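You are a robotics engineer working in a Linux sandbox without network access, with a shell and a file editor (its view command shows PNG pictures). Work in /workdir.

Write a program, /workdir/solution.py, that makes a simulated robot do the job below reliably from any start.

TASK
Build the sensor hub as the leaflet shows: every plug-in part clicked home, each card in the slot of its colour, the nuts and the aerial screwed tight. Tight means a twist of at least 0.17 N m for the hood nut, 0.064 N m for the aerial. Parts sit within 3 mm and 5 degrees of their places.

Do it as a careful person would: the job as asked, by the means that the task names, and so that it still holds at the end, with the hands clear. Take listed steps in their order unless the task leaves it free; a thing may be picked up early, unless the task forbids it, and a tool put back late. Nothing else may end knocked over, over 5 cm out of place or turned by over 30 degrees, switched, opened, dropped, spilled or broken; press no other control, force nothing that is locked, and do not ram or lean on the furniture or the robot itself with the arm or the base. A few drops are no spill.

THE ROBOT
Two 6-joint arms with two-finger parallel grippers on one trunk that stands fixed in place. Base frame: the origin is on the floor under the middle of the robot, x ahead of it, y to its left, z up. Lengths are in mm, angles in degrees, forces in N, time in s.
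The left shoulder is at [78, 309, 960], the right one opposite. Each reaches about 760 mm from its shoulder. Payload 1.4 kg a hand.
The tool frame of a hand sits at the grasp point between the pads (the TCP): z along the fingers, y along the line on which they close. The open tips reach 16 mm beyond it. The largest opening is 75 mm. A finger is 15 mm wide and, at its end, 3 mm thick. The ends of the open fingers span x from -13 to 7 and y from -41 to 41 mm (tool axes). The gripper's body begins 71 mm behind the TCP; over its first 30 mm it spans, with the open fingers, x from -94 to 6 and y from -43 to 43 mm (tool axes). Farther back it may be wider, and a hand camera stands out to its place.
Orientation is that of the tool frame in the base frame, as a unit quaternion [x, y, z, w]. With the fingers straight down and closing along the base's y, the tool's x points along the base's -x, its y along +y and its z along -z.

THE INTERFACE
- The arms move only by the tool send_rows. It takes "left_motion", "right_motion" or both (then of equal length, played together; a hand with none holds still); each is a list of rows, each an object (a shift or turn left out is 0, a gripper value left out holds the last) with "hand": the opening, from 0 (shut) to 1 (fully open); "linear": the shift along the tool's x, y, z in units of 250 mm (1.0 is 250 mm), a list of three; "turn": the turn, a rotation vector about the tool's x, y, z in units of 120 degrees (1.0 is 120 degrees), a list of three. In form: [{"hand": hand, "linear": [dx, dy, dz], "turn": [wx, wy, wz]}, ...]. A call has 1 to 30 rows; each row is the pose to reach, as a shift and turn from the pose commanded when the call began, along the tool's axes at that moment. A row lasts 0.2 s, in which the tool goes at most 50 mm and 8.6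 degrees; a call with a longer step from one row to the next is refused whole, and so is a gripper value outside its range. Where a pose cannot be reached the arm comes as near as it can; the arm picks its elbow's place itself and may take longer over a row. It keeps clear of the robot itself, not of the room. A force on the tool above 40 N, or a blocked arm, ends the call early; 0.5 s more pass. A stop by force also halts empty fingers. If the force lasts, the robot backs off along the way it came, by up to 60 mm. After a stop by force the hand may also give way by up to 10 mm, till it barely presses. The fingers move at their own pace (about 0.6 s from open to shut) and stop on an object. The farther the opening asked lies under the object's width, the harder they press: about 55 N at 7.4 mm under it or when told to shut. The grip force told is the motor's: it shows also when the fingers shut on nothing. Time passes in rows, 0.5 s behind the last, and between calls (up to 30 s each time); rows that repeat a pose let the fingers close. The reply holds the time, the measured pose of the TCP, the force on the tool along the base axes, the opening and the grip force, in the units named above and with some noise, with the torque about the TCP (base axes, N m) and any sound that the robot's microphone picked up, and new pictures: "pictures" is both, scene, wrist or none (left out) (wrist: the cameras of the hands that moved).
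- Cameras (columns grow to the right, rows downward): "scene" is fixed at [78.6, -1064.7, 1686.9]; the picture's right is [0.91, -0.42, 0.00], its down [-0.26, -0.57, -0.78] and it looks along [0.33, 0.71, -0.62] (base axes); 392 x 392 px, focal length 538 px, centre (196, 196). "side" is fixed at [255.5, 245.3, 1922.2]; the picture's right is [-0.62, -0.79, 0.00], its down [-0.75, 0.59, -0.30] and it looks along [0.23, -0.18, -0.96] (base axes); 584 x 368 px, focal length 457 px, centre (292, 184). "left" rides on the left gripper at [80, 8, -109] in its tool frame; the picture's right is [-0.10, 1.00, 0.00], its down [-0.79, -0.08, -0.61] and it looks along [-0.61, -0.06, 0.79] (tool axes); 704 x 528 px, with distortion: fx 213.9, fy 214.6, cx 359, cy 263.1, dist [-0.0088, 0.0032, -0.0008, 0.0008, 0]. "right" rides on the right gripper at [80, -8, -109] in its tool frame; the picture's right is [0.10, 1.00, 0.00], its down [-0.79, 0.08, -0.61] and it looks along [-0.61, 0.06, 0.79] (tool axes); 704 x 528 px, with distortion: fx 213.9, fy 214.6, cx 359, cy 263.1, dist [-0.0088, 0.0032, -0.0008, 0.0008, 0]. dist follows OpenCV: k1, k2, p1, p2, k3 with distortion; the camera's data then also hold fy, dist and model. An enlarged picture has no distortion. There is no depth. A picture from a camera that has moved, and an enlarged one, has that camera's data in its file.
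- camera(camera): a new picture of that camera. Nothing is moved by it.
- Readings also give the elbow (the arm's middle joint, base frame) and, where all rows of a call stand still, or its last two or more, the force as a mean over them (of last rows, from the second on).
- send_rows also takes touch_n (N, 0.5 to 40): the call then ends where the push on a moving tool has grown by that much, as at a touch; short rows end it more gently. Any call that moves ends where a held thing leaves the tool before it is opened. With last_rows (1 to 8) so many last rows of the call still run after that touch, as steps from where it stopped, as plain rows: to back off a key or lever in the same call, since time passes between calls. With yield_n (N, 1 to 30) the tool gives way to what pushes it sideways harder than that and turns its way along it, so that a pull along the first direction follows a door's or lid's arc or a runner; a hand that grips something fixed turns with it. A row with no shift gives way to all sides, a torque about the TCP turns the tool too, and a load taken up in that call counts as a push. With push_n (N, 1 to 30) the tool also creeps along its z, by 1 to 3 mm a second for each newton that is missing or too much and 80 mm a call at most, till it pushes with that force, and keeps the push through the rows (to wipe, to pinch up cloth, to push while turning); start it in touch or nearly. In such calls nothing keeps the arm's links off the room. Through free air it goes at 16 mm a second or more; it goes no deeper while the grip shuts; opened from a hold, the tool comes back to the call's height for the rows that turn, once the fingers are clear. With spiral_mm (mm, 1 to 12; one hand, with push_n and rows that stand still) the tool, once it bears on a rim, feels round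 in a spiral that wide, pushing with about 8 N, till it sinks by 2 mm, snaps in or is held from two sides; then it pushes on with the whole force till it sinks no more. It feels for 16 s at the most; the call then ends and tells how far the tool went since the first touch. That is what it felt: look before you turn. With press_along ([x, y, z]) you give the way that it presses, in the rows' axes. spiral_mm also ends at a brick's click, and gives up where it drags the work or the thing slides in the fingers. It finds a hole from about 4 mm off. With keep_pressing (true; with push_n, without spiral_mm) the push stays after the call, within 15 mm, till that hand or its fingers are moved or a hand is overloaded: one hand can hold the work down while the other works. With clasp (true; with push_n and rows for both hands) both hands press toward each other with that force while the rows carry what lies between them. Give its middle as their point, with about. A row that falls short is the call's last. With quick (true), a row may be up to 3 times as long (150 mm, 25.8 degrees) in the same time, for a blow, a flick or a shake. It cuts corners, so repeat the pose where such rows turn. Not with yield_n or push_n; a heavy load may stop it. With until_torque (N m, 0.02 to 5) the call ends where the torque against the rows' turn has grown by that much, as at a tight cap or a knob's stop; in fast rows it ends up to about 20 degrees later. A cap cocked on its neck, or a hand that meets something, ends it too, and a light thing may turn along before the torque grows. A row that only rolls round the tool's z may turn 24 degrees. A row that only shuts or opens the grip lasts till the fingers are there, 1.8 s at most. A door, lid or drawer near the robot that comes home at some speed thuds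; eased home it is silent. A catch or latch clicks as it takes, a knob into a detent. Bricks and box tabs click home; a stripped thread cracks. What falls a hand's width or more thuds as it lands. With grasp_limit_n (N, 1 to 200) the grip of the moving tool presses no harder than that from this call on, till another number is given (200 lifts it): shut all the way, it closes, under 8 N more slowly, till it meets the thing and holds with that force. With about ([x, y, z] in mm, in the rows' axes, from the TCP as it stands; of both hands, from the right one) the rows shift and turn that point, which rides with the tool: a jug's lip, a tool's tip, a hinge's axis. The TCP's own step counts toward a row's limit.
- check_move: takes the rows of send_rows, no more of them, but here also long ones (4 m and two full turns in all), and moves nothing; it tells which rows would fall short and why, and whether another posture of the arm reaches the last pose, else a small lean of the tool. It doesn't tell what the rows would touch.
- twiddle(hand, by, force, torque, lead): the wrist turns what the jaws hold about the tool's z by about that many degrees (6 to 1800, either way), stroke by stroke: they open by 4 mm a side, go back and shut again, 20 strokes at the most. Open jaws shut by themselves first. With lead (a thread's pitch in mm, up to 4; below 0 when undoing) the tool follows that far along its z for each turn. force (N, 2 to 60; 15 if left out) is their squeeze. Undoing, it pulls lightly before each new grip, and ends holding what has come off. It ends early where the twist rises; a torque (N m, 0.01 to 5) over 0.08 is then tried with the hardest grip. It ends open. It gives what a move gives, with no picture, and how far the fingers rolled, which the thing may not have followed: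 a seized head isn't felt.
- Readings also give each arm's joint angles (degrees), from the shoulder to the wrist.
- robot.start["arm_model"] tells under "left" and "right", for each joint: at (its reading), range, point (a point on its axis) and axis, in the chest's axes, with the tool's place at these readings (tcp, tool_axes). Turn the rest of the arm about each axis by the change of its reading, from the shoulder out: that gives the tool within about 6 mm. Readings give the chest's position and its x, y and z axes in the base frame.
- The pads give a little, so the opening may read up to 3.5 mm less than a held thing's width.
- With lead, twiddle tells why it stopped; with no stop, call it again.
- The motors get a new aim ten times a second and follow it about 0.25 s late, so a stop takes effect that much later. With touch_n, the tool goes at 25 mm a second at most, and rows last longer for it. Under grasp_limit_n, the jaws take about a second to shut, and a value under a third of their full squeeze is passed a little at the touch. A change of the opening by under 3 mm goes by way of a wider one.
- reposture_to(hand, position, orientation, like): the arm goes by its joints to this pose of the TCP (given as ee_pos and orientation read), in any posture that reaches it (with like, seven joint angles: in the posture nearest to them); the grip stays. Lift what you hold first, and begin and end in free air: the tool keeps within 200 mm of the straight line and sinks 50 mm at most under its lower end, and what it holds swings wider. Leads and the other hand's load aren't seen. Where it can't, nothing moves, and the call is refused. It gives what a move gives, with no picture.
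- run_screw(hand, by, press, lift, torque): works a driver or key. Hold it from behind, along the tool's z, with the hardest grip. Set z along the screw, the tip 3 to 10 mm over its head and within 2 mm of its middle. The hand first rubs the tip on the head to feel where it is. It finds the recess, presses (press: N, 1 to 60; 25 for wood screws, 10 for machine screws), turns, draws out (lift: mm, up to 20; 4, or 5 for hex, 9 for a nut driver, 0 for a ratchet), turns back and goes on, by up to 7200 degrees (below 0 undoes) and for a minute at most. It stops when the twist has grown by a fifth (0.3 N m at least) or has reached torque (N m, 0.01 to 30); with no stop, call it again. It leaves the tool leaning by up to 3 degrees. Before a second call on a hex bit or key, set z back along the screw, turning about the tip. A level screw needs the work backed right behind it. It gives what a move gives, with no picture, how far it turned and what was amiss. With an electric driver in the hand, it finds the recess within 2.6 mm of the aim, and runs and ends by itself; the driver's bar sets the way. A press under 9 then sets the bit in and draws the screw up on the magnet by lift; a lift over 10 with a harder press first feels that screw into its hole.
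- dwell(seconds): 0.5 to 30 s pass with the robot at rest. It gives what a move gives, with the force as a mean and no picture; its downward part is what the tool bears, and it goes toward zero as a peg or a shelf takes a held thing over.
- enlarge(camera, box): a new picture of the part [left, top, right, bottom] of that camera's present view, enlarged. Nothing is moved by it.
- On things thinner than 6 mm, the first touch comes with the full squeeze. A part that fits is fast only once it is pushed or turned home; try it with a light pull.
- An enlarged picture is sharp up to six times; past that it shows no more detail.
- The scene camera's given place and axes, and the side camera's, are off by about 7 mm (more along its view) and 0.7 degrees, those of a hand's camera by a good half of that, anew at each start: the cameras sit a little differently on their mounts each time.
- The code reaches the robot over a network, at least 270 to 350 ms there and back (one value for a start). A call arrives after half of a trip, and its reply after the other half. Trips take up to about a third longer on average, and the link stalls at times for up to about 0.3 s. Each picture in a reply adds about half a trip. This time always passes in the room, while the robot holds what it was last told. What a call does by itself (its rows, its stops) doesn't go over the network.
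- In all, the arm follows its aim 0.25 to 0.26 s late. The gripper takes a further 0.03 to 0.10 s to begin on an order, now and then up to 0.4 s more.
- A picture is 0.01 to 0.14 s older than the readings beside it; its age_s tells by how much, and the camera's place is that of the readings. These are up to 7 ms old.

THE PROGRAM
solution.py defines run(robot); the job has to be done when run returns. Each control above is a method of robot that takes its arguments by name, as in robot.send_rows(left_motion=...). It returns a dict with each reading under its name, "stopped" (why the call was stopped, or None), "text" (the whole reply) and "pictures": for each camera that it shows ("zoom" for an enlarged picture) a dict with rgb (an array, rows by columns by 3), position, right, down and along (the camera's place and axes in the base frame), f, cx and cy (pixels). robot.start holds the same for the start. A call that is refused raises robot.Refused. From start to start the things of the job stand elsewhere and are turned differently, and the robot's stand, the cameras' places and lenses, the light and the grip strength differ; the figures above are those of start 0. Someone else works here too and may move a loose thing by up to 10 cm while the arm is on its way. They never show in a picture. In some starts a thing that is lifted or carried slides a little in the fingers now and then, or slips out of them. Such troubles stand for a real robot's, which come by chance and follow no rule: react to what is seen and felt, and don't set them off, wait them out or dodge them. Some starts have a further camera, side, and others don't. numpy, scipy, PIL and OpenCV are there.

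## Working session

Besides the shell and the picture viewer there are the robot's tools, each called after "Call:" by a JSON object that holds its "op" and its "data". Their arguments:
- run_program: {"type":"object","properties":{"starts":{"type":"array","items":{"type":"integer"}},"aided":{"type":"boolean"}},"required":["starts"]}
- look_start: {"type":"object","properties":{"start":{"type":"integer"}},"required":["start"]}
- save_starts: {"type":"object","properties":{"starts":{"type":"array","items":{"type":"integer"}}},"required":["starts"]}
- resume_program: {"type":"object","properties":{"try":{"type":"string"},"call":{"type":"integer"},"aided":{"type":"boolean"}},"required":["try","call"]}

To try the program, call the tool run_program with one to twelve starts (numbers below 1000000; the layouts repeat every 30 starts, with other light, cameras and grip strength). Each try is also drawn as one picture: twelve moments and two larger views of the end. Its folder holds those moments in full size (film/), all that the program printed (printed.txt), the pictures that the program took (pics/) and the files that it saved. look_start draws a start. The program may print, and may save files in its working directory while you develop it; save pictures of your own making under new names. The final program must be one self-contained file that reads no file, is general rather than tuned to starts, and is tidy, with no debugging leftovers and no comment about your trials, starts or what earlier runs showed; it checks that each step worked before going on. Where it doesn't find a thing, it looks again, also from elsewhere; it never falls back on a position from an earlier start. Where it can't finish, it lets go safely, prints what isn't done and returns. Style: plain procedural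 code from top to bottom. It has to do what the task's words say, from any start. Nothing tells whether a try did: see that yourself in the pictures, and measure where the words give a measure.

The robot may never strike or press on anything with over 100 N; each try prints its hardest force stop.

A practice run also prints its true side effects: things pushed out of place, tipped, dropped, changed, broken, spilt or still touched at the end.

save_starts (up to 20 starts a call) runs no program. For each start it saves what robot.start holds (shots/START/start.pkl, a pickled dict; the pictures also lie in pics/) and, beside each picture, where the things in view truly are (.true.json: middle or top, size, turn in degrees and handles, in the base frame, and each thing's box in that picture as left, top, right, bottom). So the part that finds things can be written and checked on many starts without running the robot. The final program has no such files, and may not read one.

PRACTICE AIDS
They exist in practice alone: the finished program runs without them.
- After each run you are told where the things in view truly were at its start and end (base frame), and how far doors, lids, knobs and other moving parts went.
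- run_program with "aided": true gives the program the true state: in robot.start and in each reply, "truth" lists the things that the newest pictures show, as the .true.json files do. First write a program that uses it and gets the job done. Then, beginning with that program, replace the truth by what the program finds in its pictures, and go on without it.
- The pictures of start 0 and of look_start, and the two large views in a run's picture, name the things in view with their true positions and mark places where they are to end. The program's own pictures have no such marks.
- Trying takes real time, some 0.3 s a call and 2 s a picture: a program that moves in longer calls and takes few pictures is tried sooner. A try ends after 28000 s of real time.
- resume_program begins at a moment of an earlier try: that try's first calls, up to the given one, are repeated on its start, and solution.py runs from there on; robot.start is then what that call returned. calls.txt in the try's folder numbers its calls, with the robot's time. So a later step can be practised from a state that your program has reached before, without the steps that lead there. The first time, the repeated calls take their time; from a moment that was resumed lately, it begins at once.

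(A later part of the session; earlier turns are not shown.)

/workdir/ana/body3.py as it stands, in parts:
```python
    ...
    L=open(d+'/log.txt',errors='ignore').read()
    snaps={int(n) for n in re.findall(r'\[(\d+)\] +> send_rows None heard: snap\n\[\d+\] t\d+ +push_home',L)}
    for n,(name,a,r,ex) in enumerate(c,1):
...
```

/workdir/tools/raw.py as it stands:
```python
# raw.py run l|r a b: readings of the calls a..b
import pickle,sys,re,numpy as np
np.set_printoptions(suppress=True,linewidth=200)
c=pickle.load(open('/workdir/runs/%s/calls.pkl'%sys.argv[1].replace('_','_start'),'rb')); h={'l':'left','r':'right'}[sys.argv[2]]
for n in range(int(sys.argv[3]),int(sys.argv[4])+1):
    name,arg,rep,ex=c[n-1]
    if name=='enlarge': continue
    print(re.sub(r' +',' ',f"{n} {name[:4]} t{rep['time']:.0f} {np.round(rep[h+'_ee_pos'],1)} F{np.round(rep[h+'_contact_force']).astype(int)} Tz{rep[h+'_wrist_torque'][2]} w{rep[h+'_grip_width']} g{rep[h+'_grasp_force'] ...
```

```bash
cd /workdir; export OMP_NUM_THREADS=1 OPENBLAS_NUM_THREADS=1; for r in 54 84; do echo "== $r"; grep -E "press_on|thrust|heard" runs/031_start$r/log.txt | sed -E 's/^\[[0-9]+\] *//; s/t[0-9]+ +//; s/> send_rows None//' | tr '\n' ';' | sed 's/press_on \([a-z]\)/\npress \1/g' | cut -c1-170; echo; done
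```

```text
== 54

press blue [-95.  20.] 22 missing 1; heard: snap;thrust -> 22 [1.3 0.6 0.2] F[-2.  0.  2.];press_on -> missing 0;
press yellow [-67.  20.] 22 missing 1; heard: snap;thrust -> 22 [1.1 1.6 0.1] F[ 2. -2.  3.];press_on -> missing 0;
press red [-39.  20.] 22 missing 1; heard: snap;thrust -> 22 [1.2 0.9 0.1] F[-5.  2.  2.];press_on -> missing 0;
press relay [98. 38.] 22 missing 1; heard: snap;thrust -> 22 [0.4 0.3 0.2] F[-2.  1.  4.];press_on -> missing 0;
press relay [66. 38.] 22 missing 1; heard: snap;thrust -> 22 [0.6 0.9 0.3] F[3. 2. 5.];press_on -> missing 0;
press relay [34. 38.] 22 missing 1; heard: snap;thrust -> 22 [1.4 0.8 0.6] F[2. 1. 2.];press_on -> missing 0; heard: snap; heard: snap; heard: snap; heard: snap; heard: s
press terminal [ 96. -48.] 22 missing 1; heard: snap;thrust -> 22 [ 2.8 -1.7  0.6] F[-1. -1.  2.];press_on -> missing 0;

== 84

press blue [-95.  20.] 22 missing 1; heard: snap;thrust -> 22 [0.6 0.3 0.1] F[-1.  1.  2.];press_on -> missing 0;
press yellow [-67.  20.] 22 missing 1; heard: snap;thrust -> 22 [0.5 0.7 0.2] F[-3.  1.  2.];press_on -> missing 0;
press red [-39.  20.] 22 missing 1; heard: snap;thrust -> 22 [1.2 1.6 0.2] F[ 1. -1.  2.];press_on -> missing 0;
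press relay [98. 38.] 22 missing 1; heard: snap;thrust -> 22 [ 1.3 -1.2  0.3] F[-3. -2. -0.];press_on -> missing 0;
press relay [66. 38.] 22 missing 1; heard: snap;thrust -> 22 [ 0.4 -0.6  0.3] F[2. 1. 3.];press_on -> missing 0;
press relay [34. 38.] 22 missing 1; heard: snap;thrust -> 22 [ 1.2 -0.6  0.4] F[3. 0. 4.];press_on -> missing 0; heard: snap; heard: snap; heard: snap; heard: snap; heard
press terminal [ 96. -48.] 22 missing 1; heard: snap;thrust -> 22 [ 2.  -1.   0.3] F[-0.  0.  2.];press_on -> missing 0;
```

```bash
cd /workdir && for r in 54 84 114 144 174; do echo "== $r"; grep -E "draw_nearer|pick right (hood|fuse)|pick left (hood|fuse)" runs/031_start$r/log.txt | cut -c1-200; done; grep -n "hood" runs/031_start114/log.txt | tail -30 | cut -c1-170
```

```text
== 54
[135] t251 draw_nearer fuse [725.6 -21.1 740. ] yaw -169.5 lean 0.0
[148] t305   draw_nearer -> True ['[712.7 -24.4 740. ] yaw -168.7 lean 0.0', '[ 588.5 -241.3  740. ] yaw -44.5 lean 0.0']
[148] t305 pick right fuse rough w10 open26 tilt59 at [712.7 -24.4 740. ] yaw -168.7 lean 0.0 q[ 25.  80.  40.   4. 101.   4.]
[156] t324 pick right fuse rough w10 open26 tilt59 at [710.9 -23.9 740. ] yaw 11.3 lean 0.0 q[ 25.  80.  42.   3. 101.   4.]
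[535] t1088 pick right fuse fit w26 open42 tilt0 at [ 427.  -404.6  740.1] yaw -133.3 lean 0.0 q[-19.  48.  87.  48.  89.  21.]
[554] t1127 pick right fuse fit w26 open42 tilt20 at [ 588.1 -242.2  740. ] yaw -44.7 lean 0.0 q[  4.  67.  50.  51.  76. -43.]
[578] t1184 pick right hood rough w52 open68 tilt78 at [ 791.6 -419.1  740.9] yaw 119.7 lean 0.2 q[ -8.  80.  46. -21.  96.  -2.]
[594] t1215 pick right hood fit w18 open34 tilt55 at [ 652.7 -556.2  742.5] yaw -164.5 lean 0.6 q[-31.  69.  46.  24.  53. -35.]
[609] t1240 pick right hood fit w18 open34 tilt20 at [ 506.9 -565.2  741. ] yaw 165.1 lean 0.3 q[-31.  55.  59.  49.  84. -19.]
== 84
[138] t251 draw_nearer fuse [724.5 -23.2 740. ] yaw 11.2 lean 0.0
[151] t305   draw_nearer -> True ['[712.4 -25.8 740. ] yaw 10.9 lean 0.0', '[ 586.2 -242.4  740. ] yaw 135.6 lean 0.0']
[151] t305 pick right fuse rough w10 open26 tilt59 at [712.4 -25.8 740. ] yaw 10.9 lean 0.0 q[ 25.  81.  40.   4. 101.   4.]
[159] t323 pick right fuse rough w10 open26 tilt59 at [712.2 -25.8 740. ] yaw 10.8 lean 0.0 q[ 25.  81.  40.   4. 101.   4.]
[562] t1152 pick right fuse fit w26 open42 tilt0 at [ 490.2 -453.4  740. ] yaw -15.1 lean 0.0 q[-25.  57.  71.  56.  89.  77.]
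[582] t1196 pick right fuse fit w26 open42 tilt20 at [ 586.6 -243.   740. ] yaw 135.6 lean 0.0 q[  4.  66.  50.  51.  76. -43.]
[608] t1256 pick right hood rough w52 open68 tilt78 at [ 788.5 -419.3  741.4] yaw 119.5 lean 0.2 q[ -8.  79.  47. -21.  97.  -2.]
[625] t1290 pick right hood fit w18 open34 tilt52 at [ 648.8 -559.5  743.1] yaw -166.3 lean 0.7 q[-31.  70.  42.  29.  57. -35.]
== 114
[125] t237 draw_nearer fuse [723.4 -19.  740. ] yaw 11.0 lean 0.0
[139] t295   draw_nearer -> True ['[710.3 -23.8 740. ] yaw 12.4 lean 0.0', '[ 586.5 -239.3  740. ] yaw -44.2 lean 0.0']
[139] t295 draw_nearer fuse [710.3 -23.8 740. ] yaw 12.4 lean 0.0
[151] t338   draw_nearer -> True ['[677.7 -32.1 740. ] yaw -167.3 lean 0.0', '[ 586.5 -239.3  740. ] yaw -44.2 lean 0.0']
[151] t338 pick right hood rough w58 open74 tilt78 at [ 789.3 -413.5  740.7] yaw 120.0 lean 0.2 q[-12.  80.  46. -21.  78.  -6.]
[160] t365 pick right fuse fit w10 open26 tilt55 at [677.6 -32.2 740. ] yaw -167.3 lean 0.0 q[24. 74. 53.  2. 99.  4.]
[189] t418 pick right hood rough w52 open68 tilt78 at [ 789.9 -413.4  740.6] yaw 120.0 lean 0.4 q[ -8.  79.  47. -21.  97.  -2.]
== 144
[162] t316 draw_nearer fuse [725.5 -21.8 740. ] yaw -169.1 lean 0.0
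[175] t370   draw_nearer -> True ['[713.3 -25.2 740. ] yaw 12.1 lean 0.0', '[ 587.2 -241.6  740. ] yaw 135.8 lean 0.0']
[175] t370 draw_nearer fuse [713.3 -25.2 740. ] yaw 12.1 lean 0.0
[187] t405   draw_nearer -> True ['[685.8 -33.3 740. ] yaw 12.2 lean 0.0', '[ 587.1 -241.7  740. ] yaw 135.7 lean 0.0']
[203] t443 pick right hood rough w52 open68 tilt78 at [ 790.  -418.5  740.6] yaw 119.7 lean 0.3 q[ -8.  80.  46. -21.  96.  -2.]
[228] t495 pick right fuse fit w10 open26 tilt55 at [684.7 -35.8 740. ] yaw -167.7 lean 0.0 q[24. 75. 49.  4. 99.  4.]
== 174
[135] t238 draw_nearer fuse [726.1 -22.6 740. ] yaw 11.2 lean 0.0
[148] t294   draw_nearer -> True ['[715.  -24.6 740. ] yaw -169.9 lean 0.0', '[ 587.4 -241.4  740. ] yaw -44.4 lean 0.0']
[148] t294 draw_nearer fuse [715.  -24.6 740. ] yaw -169.9 lean 0.0
[160] t334   draw_nearer -> True ['[698. -30. 740.] yaw 12.1 lean 0.0', '[ 587.3 -241.5  740. ] yaw -44.4 lean 0.0']
[160] t334 pick right hood rough w52 open68 tilt78 at [ 791.1 -418.3  742. ] yaw 119.8 lean 0.6 q[ -8.  80.  45. -20.  96.  -2.]
[176] t373 pick right fuse carry w10 open26 tilt59 at [698.  -30.3 740. ] yaw 12.1 lean 0.0 q[24. 78. 47.  1. 99.  3.]
6:[5]   recog p5 hood 2 no [ 718. -398.  787.] 0.0s
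24:[16]   recog p16 hood 0 no 0.0s
36:[25]   recog p25 hood 0 no 0.0s
46:[31]   recog p31 hood 0 no 0.1s
49:[34]   recog p34 hood 0 no 0.1s
53:[37]   recog p37 hood 0 no 0.0s
56:[40]    see p40 r hood ok sh 0.81 chi 0 srch 6 d [-6.9 -0.9 -3.4  0.4 -0.  -0.6] sd [3.1 2.4 2.6 0.4 0.6 0.5] 0.1s
57:[40]   recog p40 hood 5 YES [ 794. -411.  780.] 120 1 0.2s
67:[51]    see p51 r hood ok sh 0.83 chi 1 srch 21 d [ 3.5  0.2  0.7  0.  -0.6  0.1] sd [1.8 1.5 1.5 0.4 0.2 0.2] 0.2s
68:[53]    see p53 r hood ok sh 0.82 chi 3 srch 15 d [ 3.3 -1.   0.8  0.4 -0.1  0.3] sd [1.2 2.3 1.5 0.5 0.3 0.4] 0.2s
128:[109]    see p109 l hood ok sh 0.94 chi 13 srch 17 d [-4.8  1.6  1.9 -0.3 -0.6  0.4] sd [3.6 0.4 0.9 0.3 0.2 0.2] 0.2s
165:[151] t338 pick right hood rough w58 open74 tilt78 at [ 789.3 -413.5  740.7] yaw 120.0 lean 0.2 q[-12.  80.  46. -21.  78.  -6.]
166:[153]    see p153 r hood ok sh 0.74 chi 6 srch 6 d [-1.3 -0.8  0.7 -0.4  0.8  0.3] sd [0.5 0.8 0.2 0.2 0.2 0.2] 0.1s
167:[153] t354   confirm -> hood True
169:[155]    see p155 r hood ok sh 0.94 chi 9 srch 15 d [-1.7  0.1 -0.4 -0.2 -0.  -0.3] sd [0.8 0.5 0.2 0.2 0.2 0.2] 0.2s
207:[189] t418 pick right hood rough w52 open68 tilt78 at [ 789.9 -413.4  740.6] yaw 120.0 lean 0.4 q[ -8.  79.  47. -21.  97.  -2.]
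208:[191] t424 lose hood [ 790. -413.  781.]
209:[191] t424   confirm -> hood False
210:[192]   recog p192 hood 0 no 0.1s
213:[194]   recog p194 hood 2 no [ 807. -413.  740.] 0.3s
215:[196]    see p196 r hood ok sh 0.90 chi 0 srch 6 d [ 1.1  2.5  0.6 -0.   0.  -0. ] sd [0.7 1.6 0.6 0.6 0.2 0.4] 0.1s
216:[196]   recog p196 hood 4 YES [ 819. -426.  781.] 131 0 0.4s
```

```bash
cd /workdir && sed -n '140,222p' runs/031_start114/log.txt | cut -c1-170 | grep -v viewpoint
```

```text
[128] t276   confirm -> fuse True
[129] t279   settle -> [ 2.2 -1.7  0.5] F[-6. -3.  4.]
[130]    see p130 r fuse ok sh 0.86 chi 2 srch 69 d [ 3.3 -1.1 -1.9  0.2 -0.3  0.4] sd [3.6 2.6 2.6 3.2 3.2 3.2] 0.2s
[132] t283   settle -> [1.4 0.2 1.5] F[-0. -0.  1.]
[133]    see p133 r fuse ok sh 0.86 chi 6 srch 68 d [ 2.6 -0.4 -1.8  0.1 -0.5  0.4] sd [3.6 2.7 2.1 3.2 3.2 3.2] 0.2s
[134] t286   bear -> [ 0.7 -0.3  0.4] F[1. 1. 2.]
[136] t291 lose fuse [724. -20. 749.]
[139]    see p139 r fuse ok sh 0.81 chi 0 srch 6 d [ 0.   0.1  0.   0.3 -0.9 -0.1] sd [9.3 3.6 4.  3.3 3.3 3.3] 0.1s
[139]   recog p139 fuse 12 YES [710. -24. 749.] 12 0 0.3s
[139] t295   draw_nearer -> True ['[710.3 -23.8 740. ] yaw 12.4 lean 0.0', '[ 586.5 -239.3  740. ] yaw -44.2 lean 0.0']
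[139] t295 draw_nearer fuse [710.3 -23.8 740. ] yaw 12.4 lean 0.0
[141]    see p141 r fuse ok sh 0.84 chi 3 srch 6 d [-3.3 -0.7 -2.4 -0.3 -0.6 -0.4] sd [4.4 2.7 4.4 3.2 3.2 3.2] 0.1s
[141] t320   confirm -> fuse True
[142] t324   settle -> [ 1.2 -1.   0.1] F[-6. -2.  2.]
[143]    see p143 r fuse ok sh 0.85 chi 5 srch 68 d [ 2.2 -3.5 -1.1  0.1 -0.3 -0.1] sd [3.2 2.7 2.9 3.2 3.2 3.2] 0.2s
[144] t326   settle -> [1.  1.9 1. ] F[-0.  0.  0.]
[145]    see p145 r fuse ok sh 0.86 chi 6 srch 64 d [ 2.2 -1.5 -2.6 -0.1 -0.6  0.3] sd [3.3 2.7 2.6 3.2 3.2 3.2] 0.2s
[146] t330   bear -> [ 1.1 -0.5  0.2] F[-2. -0.  2.]
[148] t334 lose fuse [706. -24. 749.]
[151]    see p151 r fuse ok sh 0.94 chi 0 srch 6 d [-1.4 -0.1 -0.8 -0.9  0.7 -0.1] sd [10.2  1.4  7.   3.2  3.4  3.2] 0.0s
[151]   recog p151 fuse 8 YES [678. -32. 749.] -167 0 0.2s
[151] t338   draw_nearer -> True ['[677.7 -32.1 740. ] yaw -167.3 lean 0.0', '[ 586.5 -239.3  740. ] yaw -44.2 lean 0.0']
[151] CHECKPOINT placed 151
[151] t338 pick right hood rough w58 open74 tilt78 at [ 789.3 -413.5  740.7] yaw 120.0 lean 0.2 q[-12.  80.  46. -21.  78.  -6.]
[153]    see p153 r hood ok sh 0.74 chi 6 srch 6 d [-1.3 -0.8  0.7 -0.4  0.8  0.3] sd [0.5 0.8 0.2 0.2 0.2 0.2] 0.1s
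[153] t354   confirm -> hood True
[154] t356   settle -> [ 2.  -3.1  0.5] F[-2.  1.  1.]
[155]    see p155 r hood ok sh 0.94 chi 9 srch 15 d [-1.7  0.1 -0.4 -0.2 -0.  -0.3] sd [0.8 0.5 0.2 0.2 0.2 0.2] 0.2s
[155] t356 feel_bench False dz 0.0 chi -1.0
[157] t360   settle -> [0.7 1.1 0.7] F[-3.  1.  0.]
[158] t362   close_on -> False width 0.0 of 57.5
[160] t365   pick -> False width 74.3
[160] t365 pick right fuse fit w10 open26 tilt55 at [677.6 -32.2 740. ] yaw -167.3 lean 0.0 q[24. 74. 53.  2. 99.  4.]
[162]    see p162 r fuse ok sh 0.91 chi 1 srch 6 d [ 0.1  0.7 -0.6 -0.1  0.  -1.2] sd [6.7 0.9 3.2 3.2 3.3 3.2] 0.1s
[162] t369   confirm -> fuse True
[163] t372   settle -> [0.3 2.7 0.3] F[1. 1. 0.]
[164]    see p164 r fuse ok sh 0.91 chi 0 srch 74 d [-0.3 -0.3 -0.1 -0.4  0.5 -0. ] sd [6.7 0.8 1.8 3.3 3.3 3.3] 0.1s
[164] t372 feel_bench False dz 0.0 chi -1.0
[165] t374   settle -> [1.4 0.1 0.4] F[-2. -3.  0.]
[166] t375   close_on -> True width 8.9 of 10.0
[167] t377   pick -> True width 8.9
[167] t377 put_down right [ 442. -388.  740.] yaw -135.0 lean 0.0
[169]    see p169 r fuse ok sh 0.68 chi 13 srch 51 d [-2.2  0.6  2.6 -0.5  6.4 -3.1] sd [6.6 0.9 1.5 3.3 3.6 3.4] 0.1s
[170] t384   settle -> [ 1.3 -1.1  0.3] F[-2.  2.  1.]
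[171] t386   bear -> [2.4 0.9 0.5] F[-1.  2.  2.]
[174]    see p174 r fuse ok sh 0.90 chi 0 srch 6 d [ 0.5 -0.6 -1.8 -0.2 -0.5  0.4] sd [6.8 0.8 2.9 3.3 3.3 3.3] 0.0s
[174] t389   confirm -> fuse True
[174] t389 set_aside None
[174] t389 pick right terminal fit w22 open38 tilt20 at [ 549.3 -492.2  740. ] yaw -82.4 lean 0.0 q[-23.  63.  57.  45.  79. -32.]
[176]    see p176 r terminal ok sh 0.97 chi 1 srch 6 d [-1.5  2.7 -1.3 -1.1  0.4  0.5] sd [0.7 3.9 4.7 3.2 3.2 3.2] 0.1s
[176] t395   confirm -> terminal True
[177] t398   settle -> [0.6 2.2 0. ] F[0. 1. 0.]
[178]    see p178 r terminal ok sh 0.93 chi 1 srch 62 d [-0.3  0.8 -1.  -1.7  0.1  0.1] sd [0.8 3.9 3.7 3.2 3.2 3.2] 0.2s
[179] t402   bear -> [1.2 5.5 0.1] F[-2.  1.  7.]
[179] t402 feel_bench True dz -0.8 chi 0.7
[180] t403   settle -> [ 1.2 -0.4  0.3] F[ 3. -0. -2.]
[181] t405   close_on -> True width 20.8 of 22.0
[182] t406   pick -> True width 20.8
[182] t406 put_down right [ 394.3 -357.   740. ] yaw -165.0 lean 0.0
[184]    see p184 r terminal ok sh 0.95 chi 2 srch 47 d [-0.1  1.8 -0.4 -2.  -0.4 -0.5] sd [0.7 4.1 3.1 3.2 3.2 3.2] 0.2s
[185] t413   settle -> [2.2 0.4 0.3] F[ 1. -0.  1.]
[186] t414   bear -> [1.  0.7 0.4] F[1. 0. 3.]
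[189]    see p189 r terminal ok sh 0.96 chi 0 srch 6 d [-0.8  1.  -2.7 -0.7 -0.4 -0.3] sd [0.8 3.9 4.4 3.2 3.2 3.2] 0.1s
[189] t418   confirm -> terminal True
[189] t418 set_aside None
[189] t418 pick right hood rough w52 open68 tilt78 at [ 789.9 -413.4  740.6] yaw 120.0 lean 0.4 q[ -8.  79.  47. -21.  97.  -2.]
[191] t424 lose hood [ 790. -413.  781.]
[191] t424   confirm -> hood False
[192]   recog p192 hood 0 no 0.1s
[192] t424   pick -> False width 68.5
[194]   recog p194 hood 2 no [ 807. -413.  740.] 0.3s
[196]    see p196 r hood ok sh 0.90 chi 0 srch 6 d [ 1.1  2.5  0.6 -0.   0.  -0. ] sd [0.7 1.6 0.6 0.6 0.2 0.4] 0.1s
[196]   recog p196 hood 4 YES [ 819. -426.  781.] 131 0 0.4s
[197] CHECKPOINT end 197
```

```bash
cd /workdir && export OMP_NUM_THREADS=1 OPENBLAS_NUM_THREADS=1; cat tools/pv.py | head -30; python3 tools/pv.py 031_114 133 153 155 191; python3 tools/raw.py 031_114 r 155 161 | cut -c1-220;  python3 tools/raw.py 031_114 r 189 191 | cut -c1-220
```

```text
import sys,glob
from PIL import Image, ImageDraw
run=sys.argv[1]; d='runs/%s_start%s'%tuple(run.split('_')); ns=[int(a) for a in sys.argv[2:]]
cols=3 if len(ns)>4 else 2; w=1500//cols; h=w*3//4
W=Image.new('RGB',(1500,h*((len(ns)+cols-1)//cols)))
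import pickle,io,numpy as np
for k,n in enumerate(ns):
    f=glob.glob(f'{d}/p{n:04d}.jpg')
    if not f: print('no',n); continue
    i=Image.open(f[0]).convert('RGB').resize((w,h)); ImageDraw.Draw(i).text((5,5),str(n),fill=(255,0,0)); W.paste(i,(k%cols*w,k//cols*h))
W.save('v/a.png')
156 send t359 [ 782.4 -421.8 810.9] F[-1 0 1] Tz0.01 w75.0 g0 q6 -6.6 lag -0.2 
157 send t360 [ 781.3 -425. 809. ] F[-3 1 0] Tz0.01 w75.0 g0 q6 -6.6 lag 0.0 
158 send t362 [ 782. -422.5 809.7] F[0 0 0] Tz0.04 w0.0 g44 q6 -6.3 lag -0.3 
159 send t363 [ 781.2 -425.8 809.6] F[3 0 0] Tz0.0 w74.3 g0 q6 -6.3 lag -0.3 
160 send t365 [ 782. -425.3 854.2] F[ 6 -1 -2] Tz-0.02 w74.3 g0 q6 -6.3 lag -0.0 
161 send t369 [676.5 -46.5 811.1] F[-3 -2 0] Tz0.07 w26.6 g0 q6 3.3 lag 0.6 
190 send t424 [ 783.1 -421.7 861.5] F[-6 1 2] Tz-0.05 w68.5 g0 q6 -2.2 lag -0.5 
```

View /workdir/v/a.png

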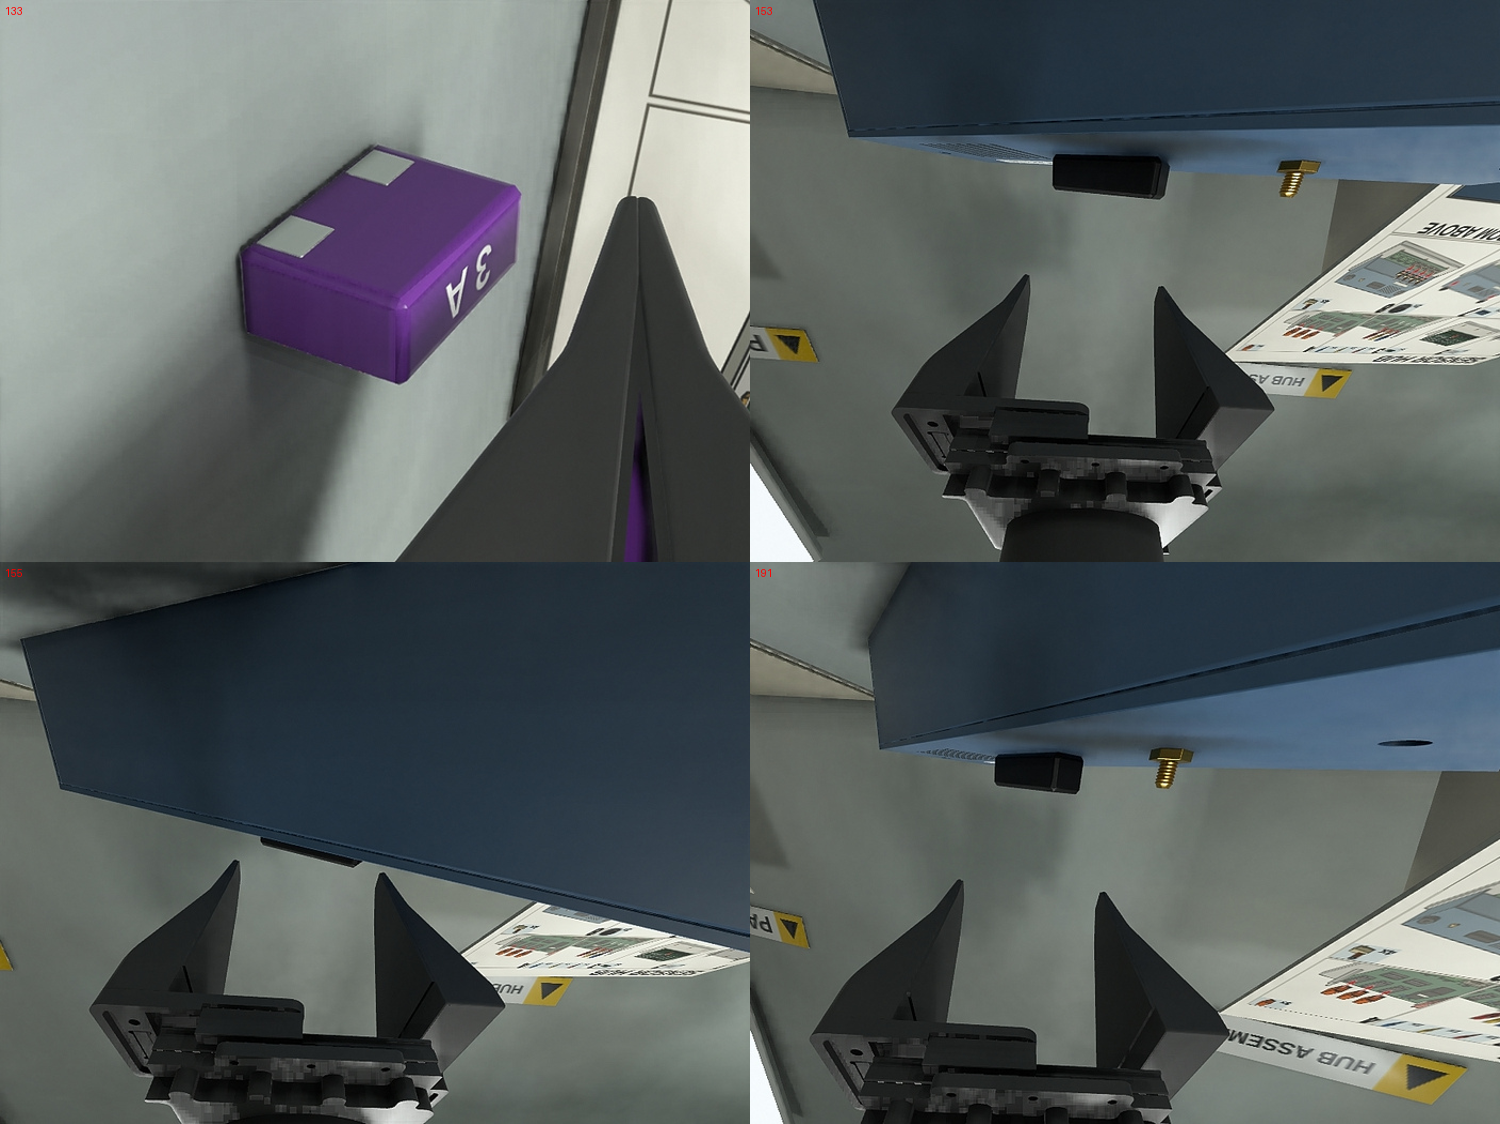

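```bash
cd /workdir && for r in 54 84 55; do echo "== $r"; awk '/===== (flex|terminal|fuse)/{p=1} /===== (hood|aerial)/{p=0} p' runs/031_start$r/log.txt | grep -E "=====|heard|tuck_in ->|thrust|pick (left|right).* fit|reach" | sed -E 's/^\[[0-9]+\] *//; s/t[0-9]+ +//; s/> send_rows None//; s/ at \[.*//; s/do_job//' | tr '\n' ';' | sed 's/=====/\n/g' | cut -c1-210; echo; done
```

```text
== 54
 
 fuse [82. -3.];pick right fuse fit w26 open42 tilt0; heard: snap;tuck_in -> [ 0.3 -0.7  0.3 -0.2  0.2 -0.1] F[-2. -2. -1.]; 
 fuse [42. -3.];pick right fuse fit w26 open42 tilt20; heard: snap;tuck_in -> [ 0.3  0.8  0.1  0.5 -0.3 -0.2] F[2. 1. 0.]; 
 flex [-96. -48.];pick right flex fit w12 open28 tilt10; heard: snap;tuck_in -> [ 1.1 -0.9 -0.9  0.1 -0.6 -0.2] F[-3. -2. -0.]; 
 flex [-64. -48.];pick right flex fit w12 open28 tilt10; heard: snap;tuck_in -> [-0.5 -0.4  0.3 -0.2  0.4 -0.2] F[ 1.  1. -0.]; 
 flex [-32. -48.];pick right flex fit w24 open40 tilt55; heard: snap;tuck_in -> [-0.1 -0.9 -0.2 -0.2 -0.2  0.3] F[-0. -0. -1.]; 
 flex [  0. -48.];pick right flex fit w12 open28 tilt55;pick right flex fit w12 open28 tilt0;pick right flex fit w12 open28 tilt0;pick right flex fit w24 open40 tilt0;pick right flex fit w24 open40 tilt28;tuck_
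 terminal [ 32. -48.];pick right terminal fit w14 open30 tilt0; heard: snap;tuck_in -> [ 0.7 -0.6  0.6  0.  -0.1 -0.1] F[ 1.  0. -1.]; 
 terminal [ 64. -48.];pick right terminal fit w22 open38 tilt28; heard: snap;tuck_in -> [-0.  -1.1  0.5 -0.2  0.2 -0.2] F[ 0.  0. -2.]; 
 terminal [ 96. -48.];pick right terminal fit w14 open30 tilt0;pick right terminal fit w22 open38 tilt28;tuck_in -> [ 0.1 -0.6  1.4 -0.1  0.1 -0.1] F[ 0.  0. -0.]; heard: snap;thrust -> 22 [ 2.8 -1.7  0.6] F[-1

== 84
 
 fuse [82. -3.];pick right fuse fit w26 open42 tilt0; heard: snap;tuck_in -> [ -0.   -0.3   0.1   0.1   0.2 179.8] F[-2. -2. -0.]; 
 fuse [42. -3.];pick right fuse fit w26 open42 tilt20; heard: snap;tuck_in -> [  0.5   0.3  -0.1  -0.2  -0.3 179.6] F[-0.  0. -0.]; 
 flex [-96. -48.];pick right flex fit w12 open28 tilt10; heard: snap;tuck_in -> [ 0.6 -1.6  0.7 -0.6  0.2 -0.1] F[2. 1. 1.]; 
 flex [-64. -48.];pick right flex fit w12 open28 tilt10; heard: snap;tuck_in -> [-0.8 -0.9 -0.2 -0.4  0.5 -0. ] F[-0. -1. -0.]; 
 flex [-32. -48.];pick right flex fit w24 open40 tilt55; heard: snap;tuck_in -> [-0.7  0.2  0.2 -0.3  0.4  0.3] F[-0. -1.  1.]; 
 flex [  0. -48.];pick right flex fit w12 open28 tilt0; heard: snap;tuck_in -> [ 0.8 -1.   0.1 -0.2 -0.2 -0.2] F[ 0. -0. -0.]; 
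 terminal [ 32. -48.];pick right terminal fit w14 open30 tilt0; heard: snap;tuck_in -> [ 0.6 -1.4 -0.3 -0.2  0.   0. ] F[-1. -1. -1.]; 
 terminal [ 64. -48.];pick right terminal fit w22 open38 tilt28; heard: snap;tuck_in -> [-0.8 -1.1  0.1 -0.3  0.4 -0.1] F[ 1.  1. -1.]; 
 terminal [ 96. -48.];pick right terminal fit w14 open30 tilt0;pick right terminal fit w22 open38 tilt28;tuck_in -> [-0.1 -0.5  1.3 -0.1  0.3 -0.2] F[ 1.  0. -1.]; heard: snap;thrust -> 22 [ 2.  -1.   0.3] F[-0

== 55
 
 fuse [82. -3.];pick right fuse fit w26 open42 tilt0; heard: snap;tuck_in -> [  0.8  -1.6   2.2  -0.3   0.6 179.9] F[-2. -2. -1.]; 
 fuse [42. -3.];pick left fuse fit w26 open42 tilt10; heard: snap;tuck_in -> [ -0.1   0.4   0.7   0.3  -0.2 179.9] F[ 1. -1. -0.]; 
 flex [-96. -48.];pick right flex fit w12 open28 tilt10; heard: snap;tuck_in -> [-2.7 -0.5  0.8 -0.4  0.8 -0. ] F[-0. -0. -0.]; 
 flex [-64. -48.];pick right flex fit w12 open28 tilt10; heard: snap;tuck_in -> [ 0.6  0.3 -0.1  0.3 -0.1  0.1] F[1. 1. 1.]; 
 flex [-32. -48.];pick right flex fit w24 open40 tilt20;pick right flex fit w12 open28 tilt0; heard: snap;tuck_in -> [ 0.7 -0.3  1.9 -0.1 -0.2 -0.1] F[-2. -2. -1.]; 
 flex [  0. -48.];pick left flex fit w24 open40 tilt55;pick left flex fit w12 open28 tilt0; heard: snap;tuck_in -> [-0.3 -0.2 -0.7  0.1 -0.1 -0.1] F[-0.  1. -3.]; 
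 terminal [ 32. -48.];pick right terminal fit w14 open30 tilt0; heard: snap;tuck_in -> [ 1.1 -0.8  0.  -0.1 -0.1  0.1] F[-1. -0. -2.]; 
 terminal [ 64. -48.];pick right terminal fit w14 open30 tilt0; heard: snap;tuck_in -> [-0.8 -0.8  0.2 -0.3  0.2 -0. ] F[-0.  1. -3.]; 
 terminal [ 96. -48.];pick right terminal fit w14 open30 tilt0;tuck_in -> [-3.  -1.3  4.4 -0.6  0.9 -0.2] F[-0.  0.  1.]; heard: snap;tuck_in -> [ 0.1 -0.9 -2.  -0.4  0.3 -0.1] F[-0.  1. -2.];
```

```bash
cd /workdir && cat src/d_vision.py; grep -n "ident\|\.last" src/*.py dev/dbg.py | cut -c1-160
```

```text
# ---------------------------------------------------------------- fitting a shape to a picture

def features(rgb):
    """Brightness and two colour ratios, all logarithmic, so that shade and colour cast only shift them."""
    r, g, b = np.moveaxis(np.log(np.asarray(rgb, np.float32) + 10), -1, 0)
    return np.stack([0.15 * (r + g + b), r - g, b - g], -1)


TINTS = features(list(COLOURS.values()))


def project(picture, points):
    return points[..., :2] / np.maximum(points[..., 2:], 1) * picture['f'] + (picture['cx'], picture['cy'])


def rays(picture, pixels):
    flat = (pixels - vec(picture['cx'], picture['cy'])) / picture['f']
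    return np.concatenate([flat, np.ones(flat.shape[:-1] + (1,))], -1)


def sample(image, pixels):
    where = (pixels - 0.5).astype(np.float32)
    return cv2.remap(image, where[..., 0], where[..., 1], cv2.INTER_LINEAR, borderMode=cv2.BORDER_REPLICATE)


def in_frame(picture, pixels, border=3):
    height, width = picture['rgb'].shape[:2]
    return ((pixels > border) & (pixels < (width - border, height - border))).all(-1)


def cast(picture, scene, pixels):
    """Depth and material at the pixels, for a list of shapes with their poses in the camera's frame."""
    ray = rays(picture, pixels)
    depth, material = np.full(len(ray), np.inf), np.zeros(len(ray), int)
    for shape, pose in scene:
        eye = inv(pose)[:3, 3]
        local = ray @ pose[:3, :3]
        for body in shape:
            corners = project(picture, apply(pose, body['points']))
            near = np.flatnonzero(((pixels >= corners.min(0)) & (pixels <= corners.max(0))).all(1))
            if len(near):
                rate = local[near] @ body['planes'][:, :3].T + 1e-12
                t = -(body['planes'][:, :3] @ eye + body['planes'][:, 3]) / rate
                enter = np.where(rate < 0, t, 0).max(1)
                hit = (enter < np.where(rate > 0, t, np.inf).min(1)) & (enter < depth[near])
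                depth[near[hit]], material[near[hit]] = enter[hit], body['material']
    return depth, material


def outline(picture, shape, pose, others, spacing):
    """Points on the shape's visible borders between two materials, with the contrast to expect there."""
    eye = inv(pose)[:3, 3]
    found = []
    for index, body in enumerate(shape):
        a, b, one, other = body['edges'].T
        points, normals = body['points'], body['planes'][:, :3]
        facing = normals @ eye + body['planes'][:, 3] > 0
        corners = project(picture, apply(pose, points))
        counts = np.clip(np.linalg.norm(corners[a] - corners[b], axis=1) / spacing, 1, 150).astype(int)
        counts *= facing[one] != facing[other]
        edge = np.repeat(np.arange(len(a)), counts)
        along = (np.arange(len(edge)) - np.repeat(counts.cumsum() - counts, counts) + 0.5) / counts[edge]
        run = points[b[edge]] - points[a[edge]]
        point = points[a[edge]] + along[:, None] * run
        outward = normals[one[edge]] + normals[other[edge]]
        across = unit(np.cross(point - eye, run))
        across *= np.sign((across * outward).sum(1, keepdims=True))
        found.append((point, point + body['radius'] * (across - outward), across,
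                      np.stack([0 * edge + index, a[edge], b[edge], along], 1)))
    sharp, point, across, ident = map(np.concatenate, zip(*found))
    seen = apply(pose, sharp)
    pixel = project(picture, seen)
    normal = unit(project(picture, apply(pose, sharp + 0.1 * across)) - pixel)
    keep = in_frame(picture, pixel) & (seen[:, 2] > 20)
    point, seen, pixel, normal, ident, sharp = point[keep], seen[keep], pixel[keep], normal[keep], ident[keep], sharp[keep]
    depth, material = cast(picture, [(shape, pose), *others], np.concatenate([pixel - normal, pixel + normal]))
    depth, material = depth.reshape(2, -1), material.reshape(2, -1)
    own = np.array([body['material'] for body in shape])[ident[:, 0].astype(int)]
    keep = (depth.min(0) > seen[:, 2] - 1.5 - 4 * seen[:, 2] / picture['f']) & (material[0] == own)
    keep &= (material[0] != material[1]) & (material[1] != MATERIALS.index('finger'))
    outline.ident = (ident[keep], (point - sharp)[keep])
    return point[keep], normal[keep], (TINTS[material[1]] - TINTS[material[0]])[keep]


def smoothed(picture, blur):
    if ('smooth', blur) not in picture:
        picture['smooth', blur] = cv2.GaussianBlur(features(picture['rgb']), (0, 0), blur)
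    return picture['smooth', blur]


def responses(picture, pixel, normal, contrast, reach, blur):
    """How well the picture shows the expected contrast at steps along each point's normal."""
    step = max(0.5, blur / 2)
    offsets = np.arange(-np.ceil(reach / step), np.ceil(reach / step) + 1) * step
    line = pixel[:, None] + offsets[:, None] * normal[:, None]
    gap, image = (0.7 + blur) * normal[:, None], smoothed(picture, blur)
    sideways = gap[..., ::-1] * (1.5, -1.5)
    change = sum(sample(image, line + gap + k * sideways) - sample(image, line - gap + k * sideways)
                 for k in (-1, 0, 1)) / 3
    size = np.linalg.norm(contrast, axis=1)[:, None]
    along = (change * contrast[:, None]).sum(2) / size
    agreement = np.clip(along / (np.linalg.norm(change, axis=2) + 1e-6), 0, 1)
    return offsets, along * agreement ** 2 / size


def best_shift(picture, pixel, normal, contrast, reach):
    """The shift of the whole outline in the picture at which most of it meets an edge."""
    stride = max(1.5, reach / 25)
    offsets, response = responses(picture, pixel, normal, contrast, reach, 1.5)
    response = maximum_filter1d(np.clip(response, 0, 0.35), 2 * round(stride) + 1)
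    shifts = np.stack(np.meshgrid(*[np.arange(-reach, reach + 1, stride)] * 2), -1).reshape(-1, 2)
    shifts = shifts[np.linalg.norm(shifts, axis=1) <= reach]
    column = np.rint((normal @ shifts.T - offsets[0]) / (offsets[1] - offsets[0])).astype(int)
    votes = np.take_along_axis(response, np.clip(column, 0, len(offsets) - 1), 1).mean(0)
    return shifts[np.argmax(votes * (1 - 0.15 * (shifts ** 2).sum(1) / reach ** 2))]


def fit(picture, shape, guess, spread, others=(), search=12, start=None):
    """Fits a shape's pose (camera frame) to a picture, from a guess with that covariance and up to search px off.

    Gives the pose, the share of the outline that was found, the measured twist from the guess and its covariance."""
    pose, share, information, prior = guess if start is None else start, 0.0, np.zeros((6, 6)), np.linalg.inv(spread)
    for width in [width for width, beyond in ((0, 12), (24, 60), (12, 9)) if search > beyond] + [6, 3, 2]:
        for spacing in (4 if 0 < width < 6 else 7, 2):
            point, normal, contrast = outline(picture, shape, pose, others, spacing)
            if len(point) > 24:
                break
        if len(point) < 12:
            share = 0.0
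            break
        pixel = project(picture, apply(pose, point))
        if width == 0:
            offsets = (normal @ best_shift(picture, pixel, normal, contrast, search))[:, None]
            strength, width = np.ones_like(offsets), 6
        else:
            steps, response = responses(picture, pixel, normal, contrast, width + 1.5, np.clip(width / 8, 0.7, 1.5))
            left, middle, right = response[:, :-2], response[:, 1:-1], response[:, 2:]
            peak = (middle > left) & (middle >= right) & (middle > 0.07) & (middle > 0.25 * response.max(1)[:, None])
            offsets = steps[1:-1] + (steps[1] - steps[0]) * np.clip(
                (right - left) / (2 * (2 * middle - left - right) + 1e-9), -1, 1)
            strength = peak * np.minimum(middle, 0.4) / 0.4
        rate = np.stack([((project(picture, apply(pose @ from_twist(0.01 * e), point)) - pixel) * normal).sum(1)
                         for e in np.eye(6)], 1) * 100
        change, before = np.zeros(6), twist(inv(guess) @ pose)
        for sigma in width * vec(1, 0.7, 0.5, 0.4, 0.3, 0.3):
            weight = strength * (np.exp(-0.5 * ((offsets - (rate @ change)[:, None]) / sigma) ** 2) if offsets.shape[1] > 1 else 1)
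            total = weight.sum(1)
            wanted = (weight * offsets).sum(1) / (total + 1e-9)
            trust = total / (total + 0.1) / max(1, len(point) / 40) / max(0.5, width / 4) ** 2
            information = (rate.T * trust) @ rate
            change = np.linalg.solve(information + prior, (rate.T * trust) @ wanted - prior @ before)
        pose = pose @ from_twist(change)
        share = float(((strength > 0) & (np.abs(offsets - (rate @ change)[:, None]) < 1.5)).any(1).mean())
        fit.last = (point, normal, pixel + wanted[:, None] * normal, total / (total + 0.1), outline.ident)
    noise, moved = np.linalg.inv(information + 1e-4 * np.eye(6)), twist(inv(guess) @ pose)
    return pose, share, moved + noise @ prior @ moved, noise + (shape_error(pose, point) if share else 0)


def shape_error(pose, points):
    """The covariance that small faults of a shape add to a fit: they tell most on a small thing's distance and tilt."""
    middle, small = points.mean(0), (33 / max(25, norm(np.ptp(points, axis=0)))) ** 2
    turns = np.hstack([np.cross(middle, np.radians(np.eye(3))), np.eye(3)]) * (0.1 + 3 * small)
    seen = apply(pose, points)
    area = cv2.contourArea(cv2.convexHull((seen[:, :2] / seen[:, 2:] * seen[:, 2].mean()).astype(np.float32)))
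    away = np.pad(middle - inv(pose)[:3, 3], (0, 3)) * (0.005 + 14 / max(area, 330))
    return turns.T @ turns + np.outer(away, away) + np.diag(vec(0.15, 0.15, 0.15, 0, 0, 0) ** 2)


def support(picture, shape, pose, others):
    """How much speaks for a pose: the outline that the picture shows, less a price for all of it."""
    point, normal, contrast = outline(picture, shape, pose, others, 3)
    if len(point) < 12:
        return 0.0
    response = responses(picture, project(picture, apply(pose, point)), normal, contrast, 1.5, 1.0)[1]
    return float((np.clip(response.max(1) / 0.3, 0, 1) - 0.45).sum())
src/d_vision.py:72:    sharp, point, across, ident = map(np.concatenate, zip(*found))
src/d_vision.py:77:    point, seen, pixel, normal, ident, sharp = point[keep], seen[keep], pixel[keep], normal[keep], ident[keep], sharp[keep]
src/d_vision.py:80:    own = np.array([body['material'] for body in shape])[ident[:, 0].astype(int)]
src/d_vision.py:83:    outline.ident = (ident[keep], (point - sharp)[keep])
src/d_vision.py:156:        fit.last = (point, normal, pixel + wanted[:, None] * normal, total / (total + 0.1), outline.ident)
dev/dbg.py:32:_fit.last = None
```

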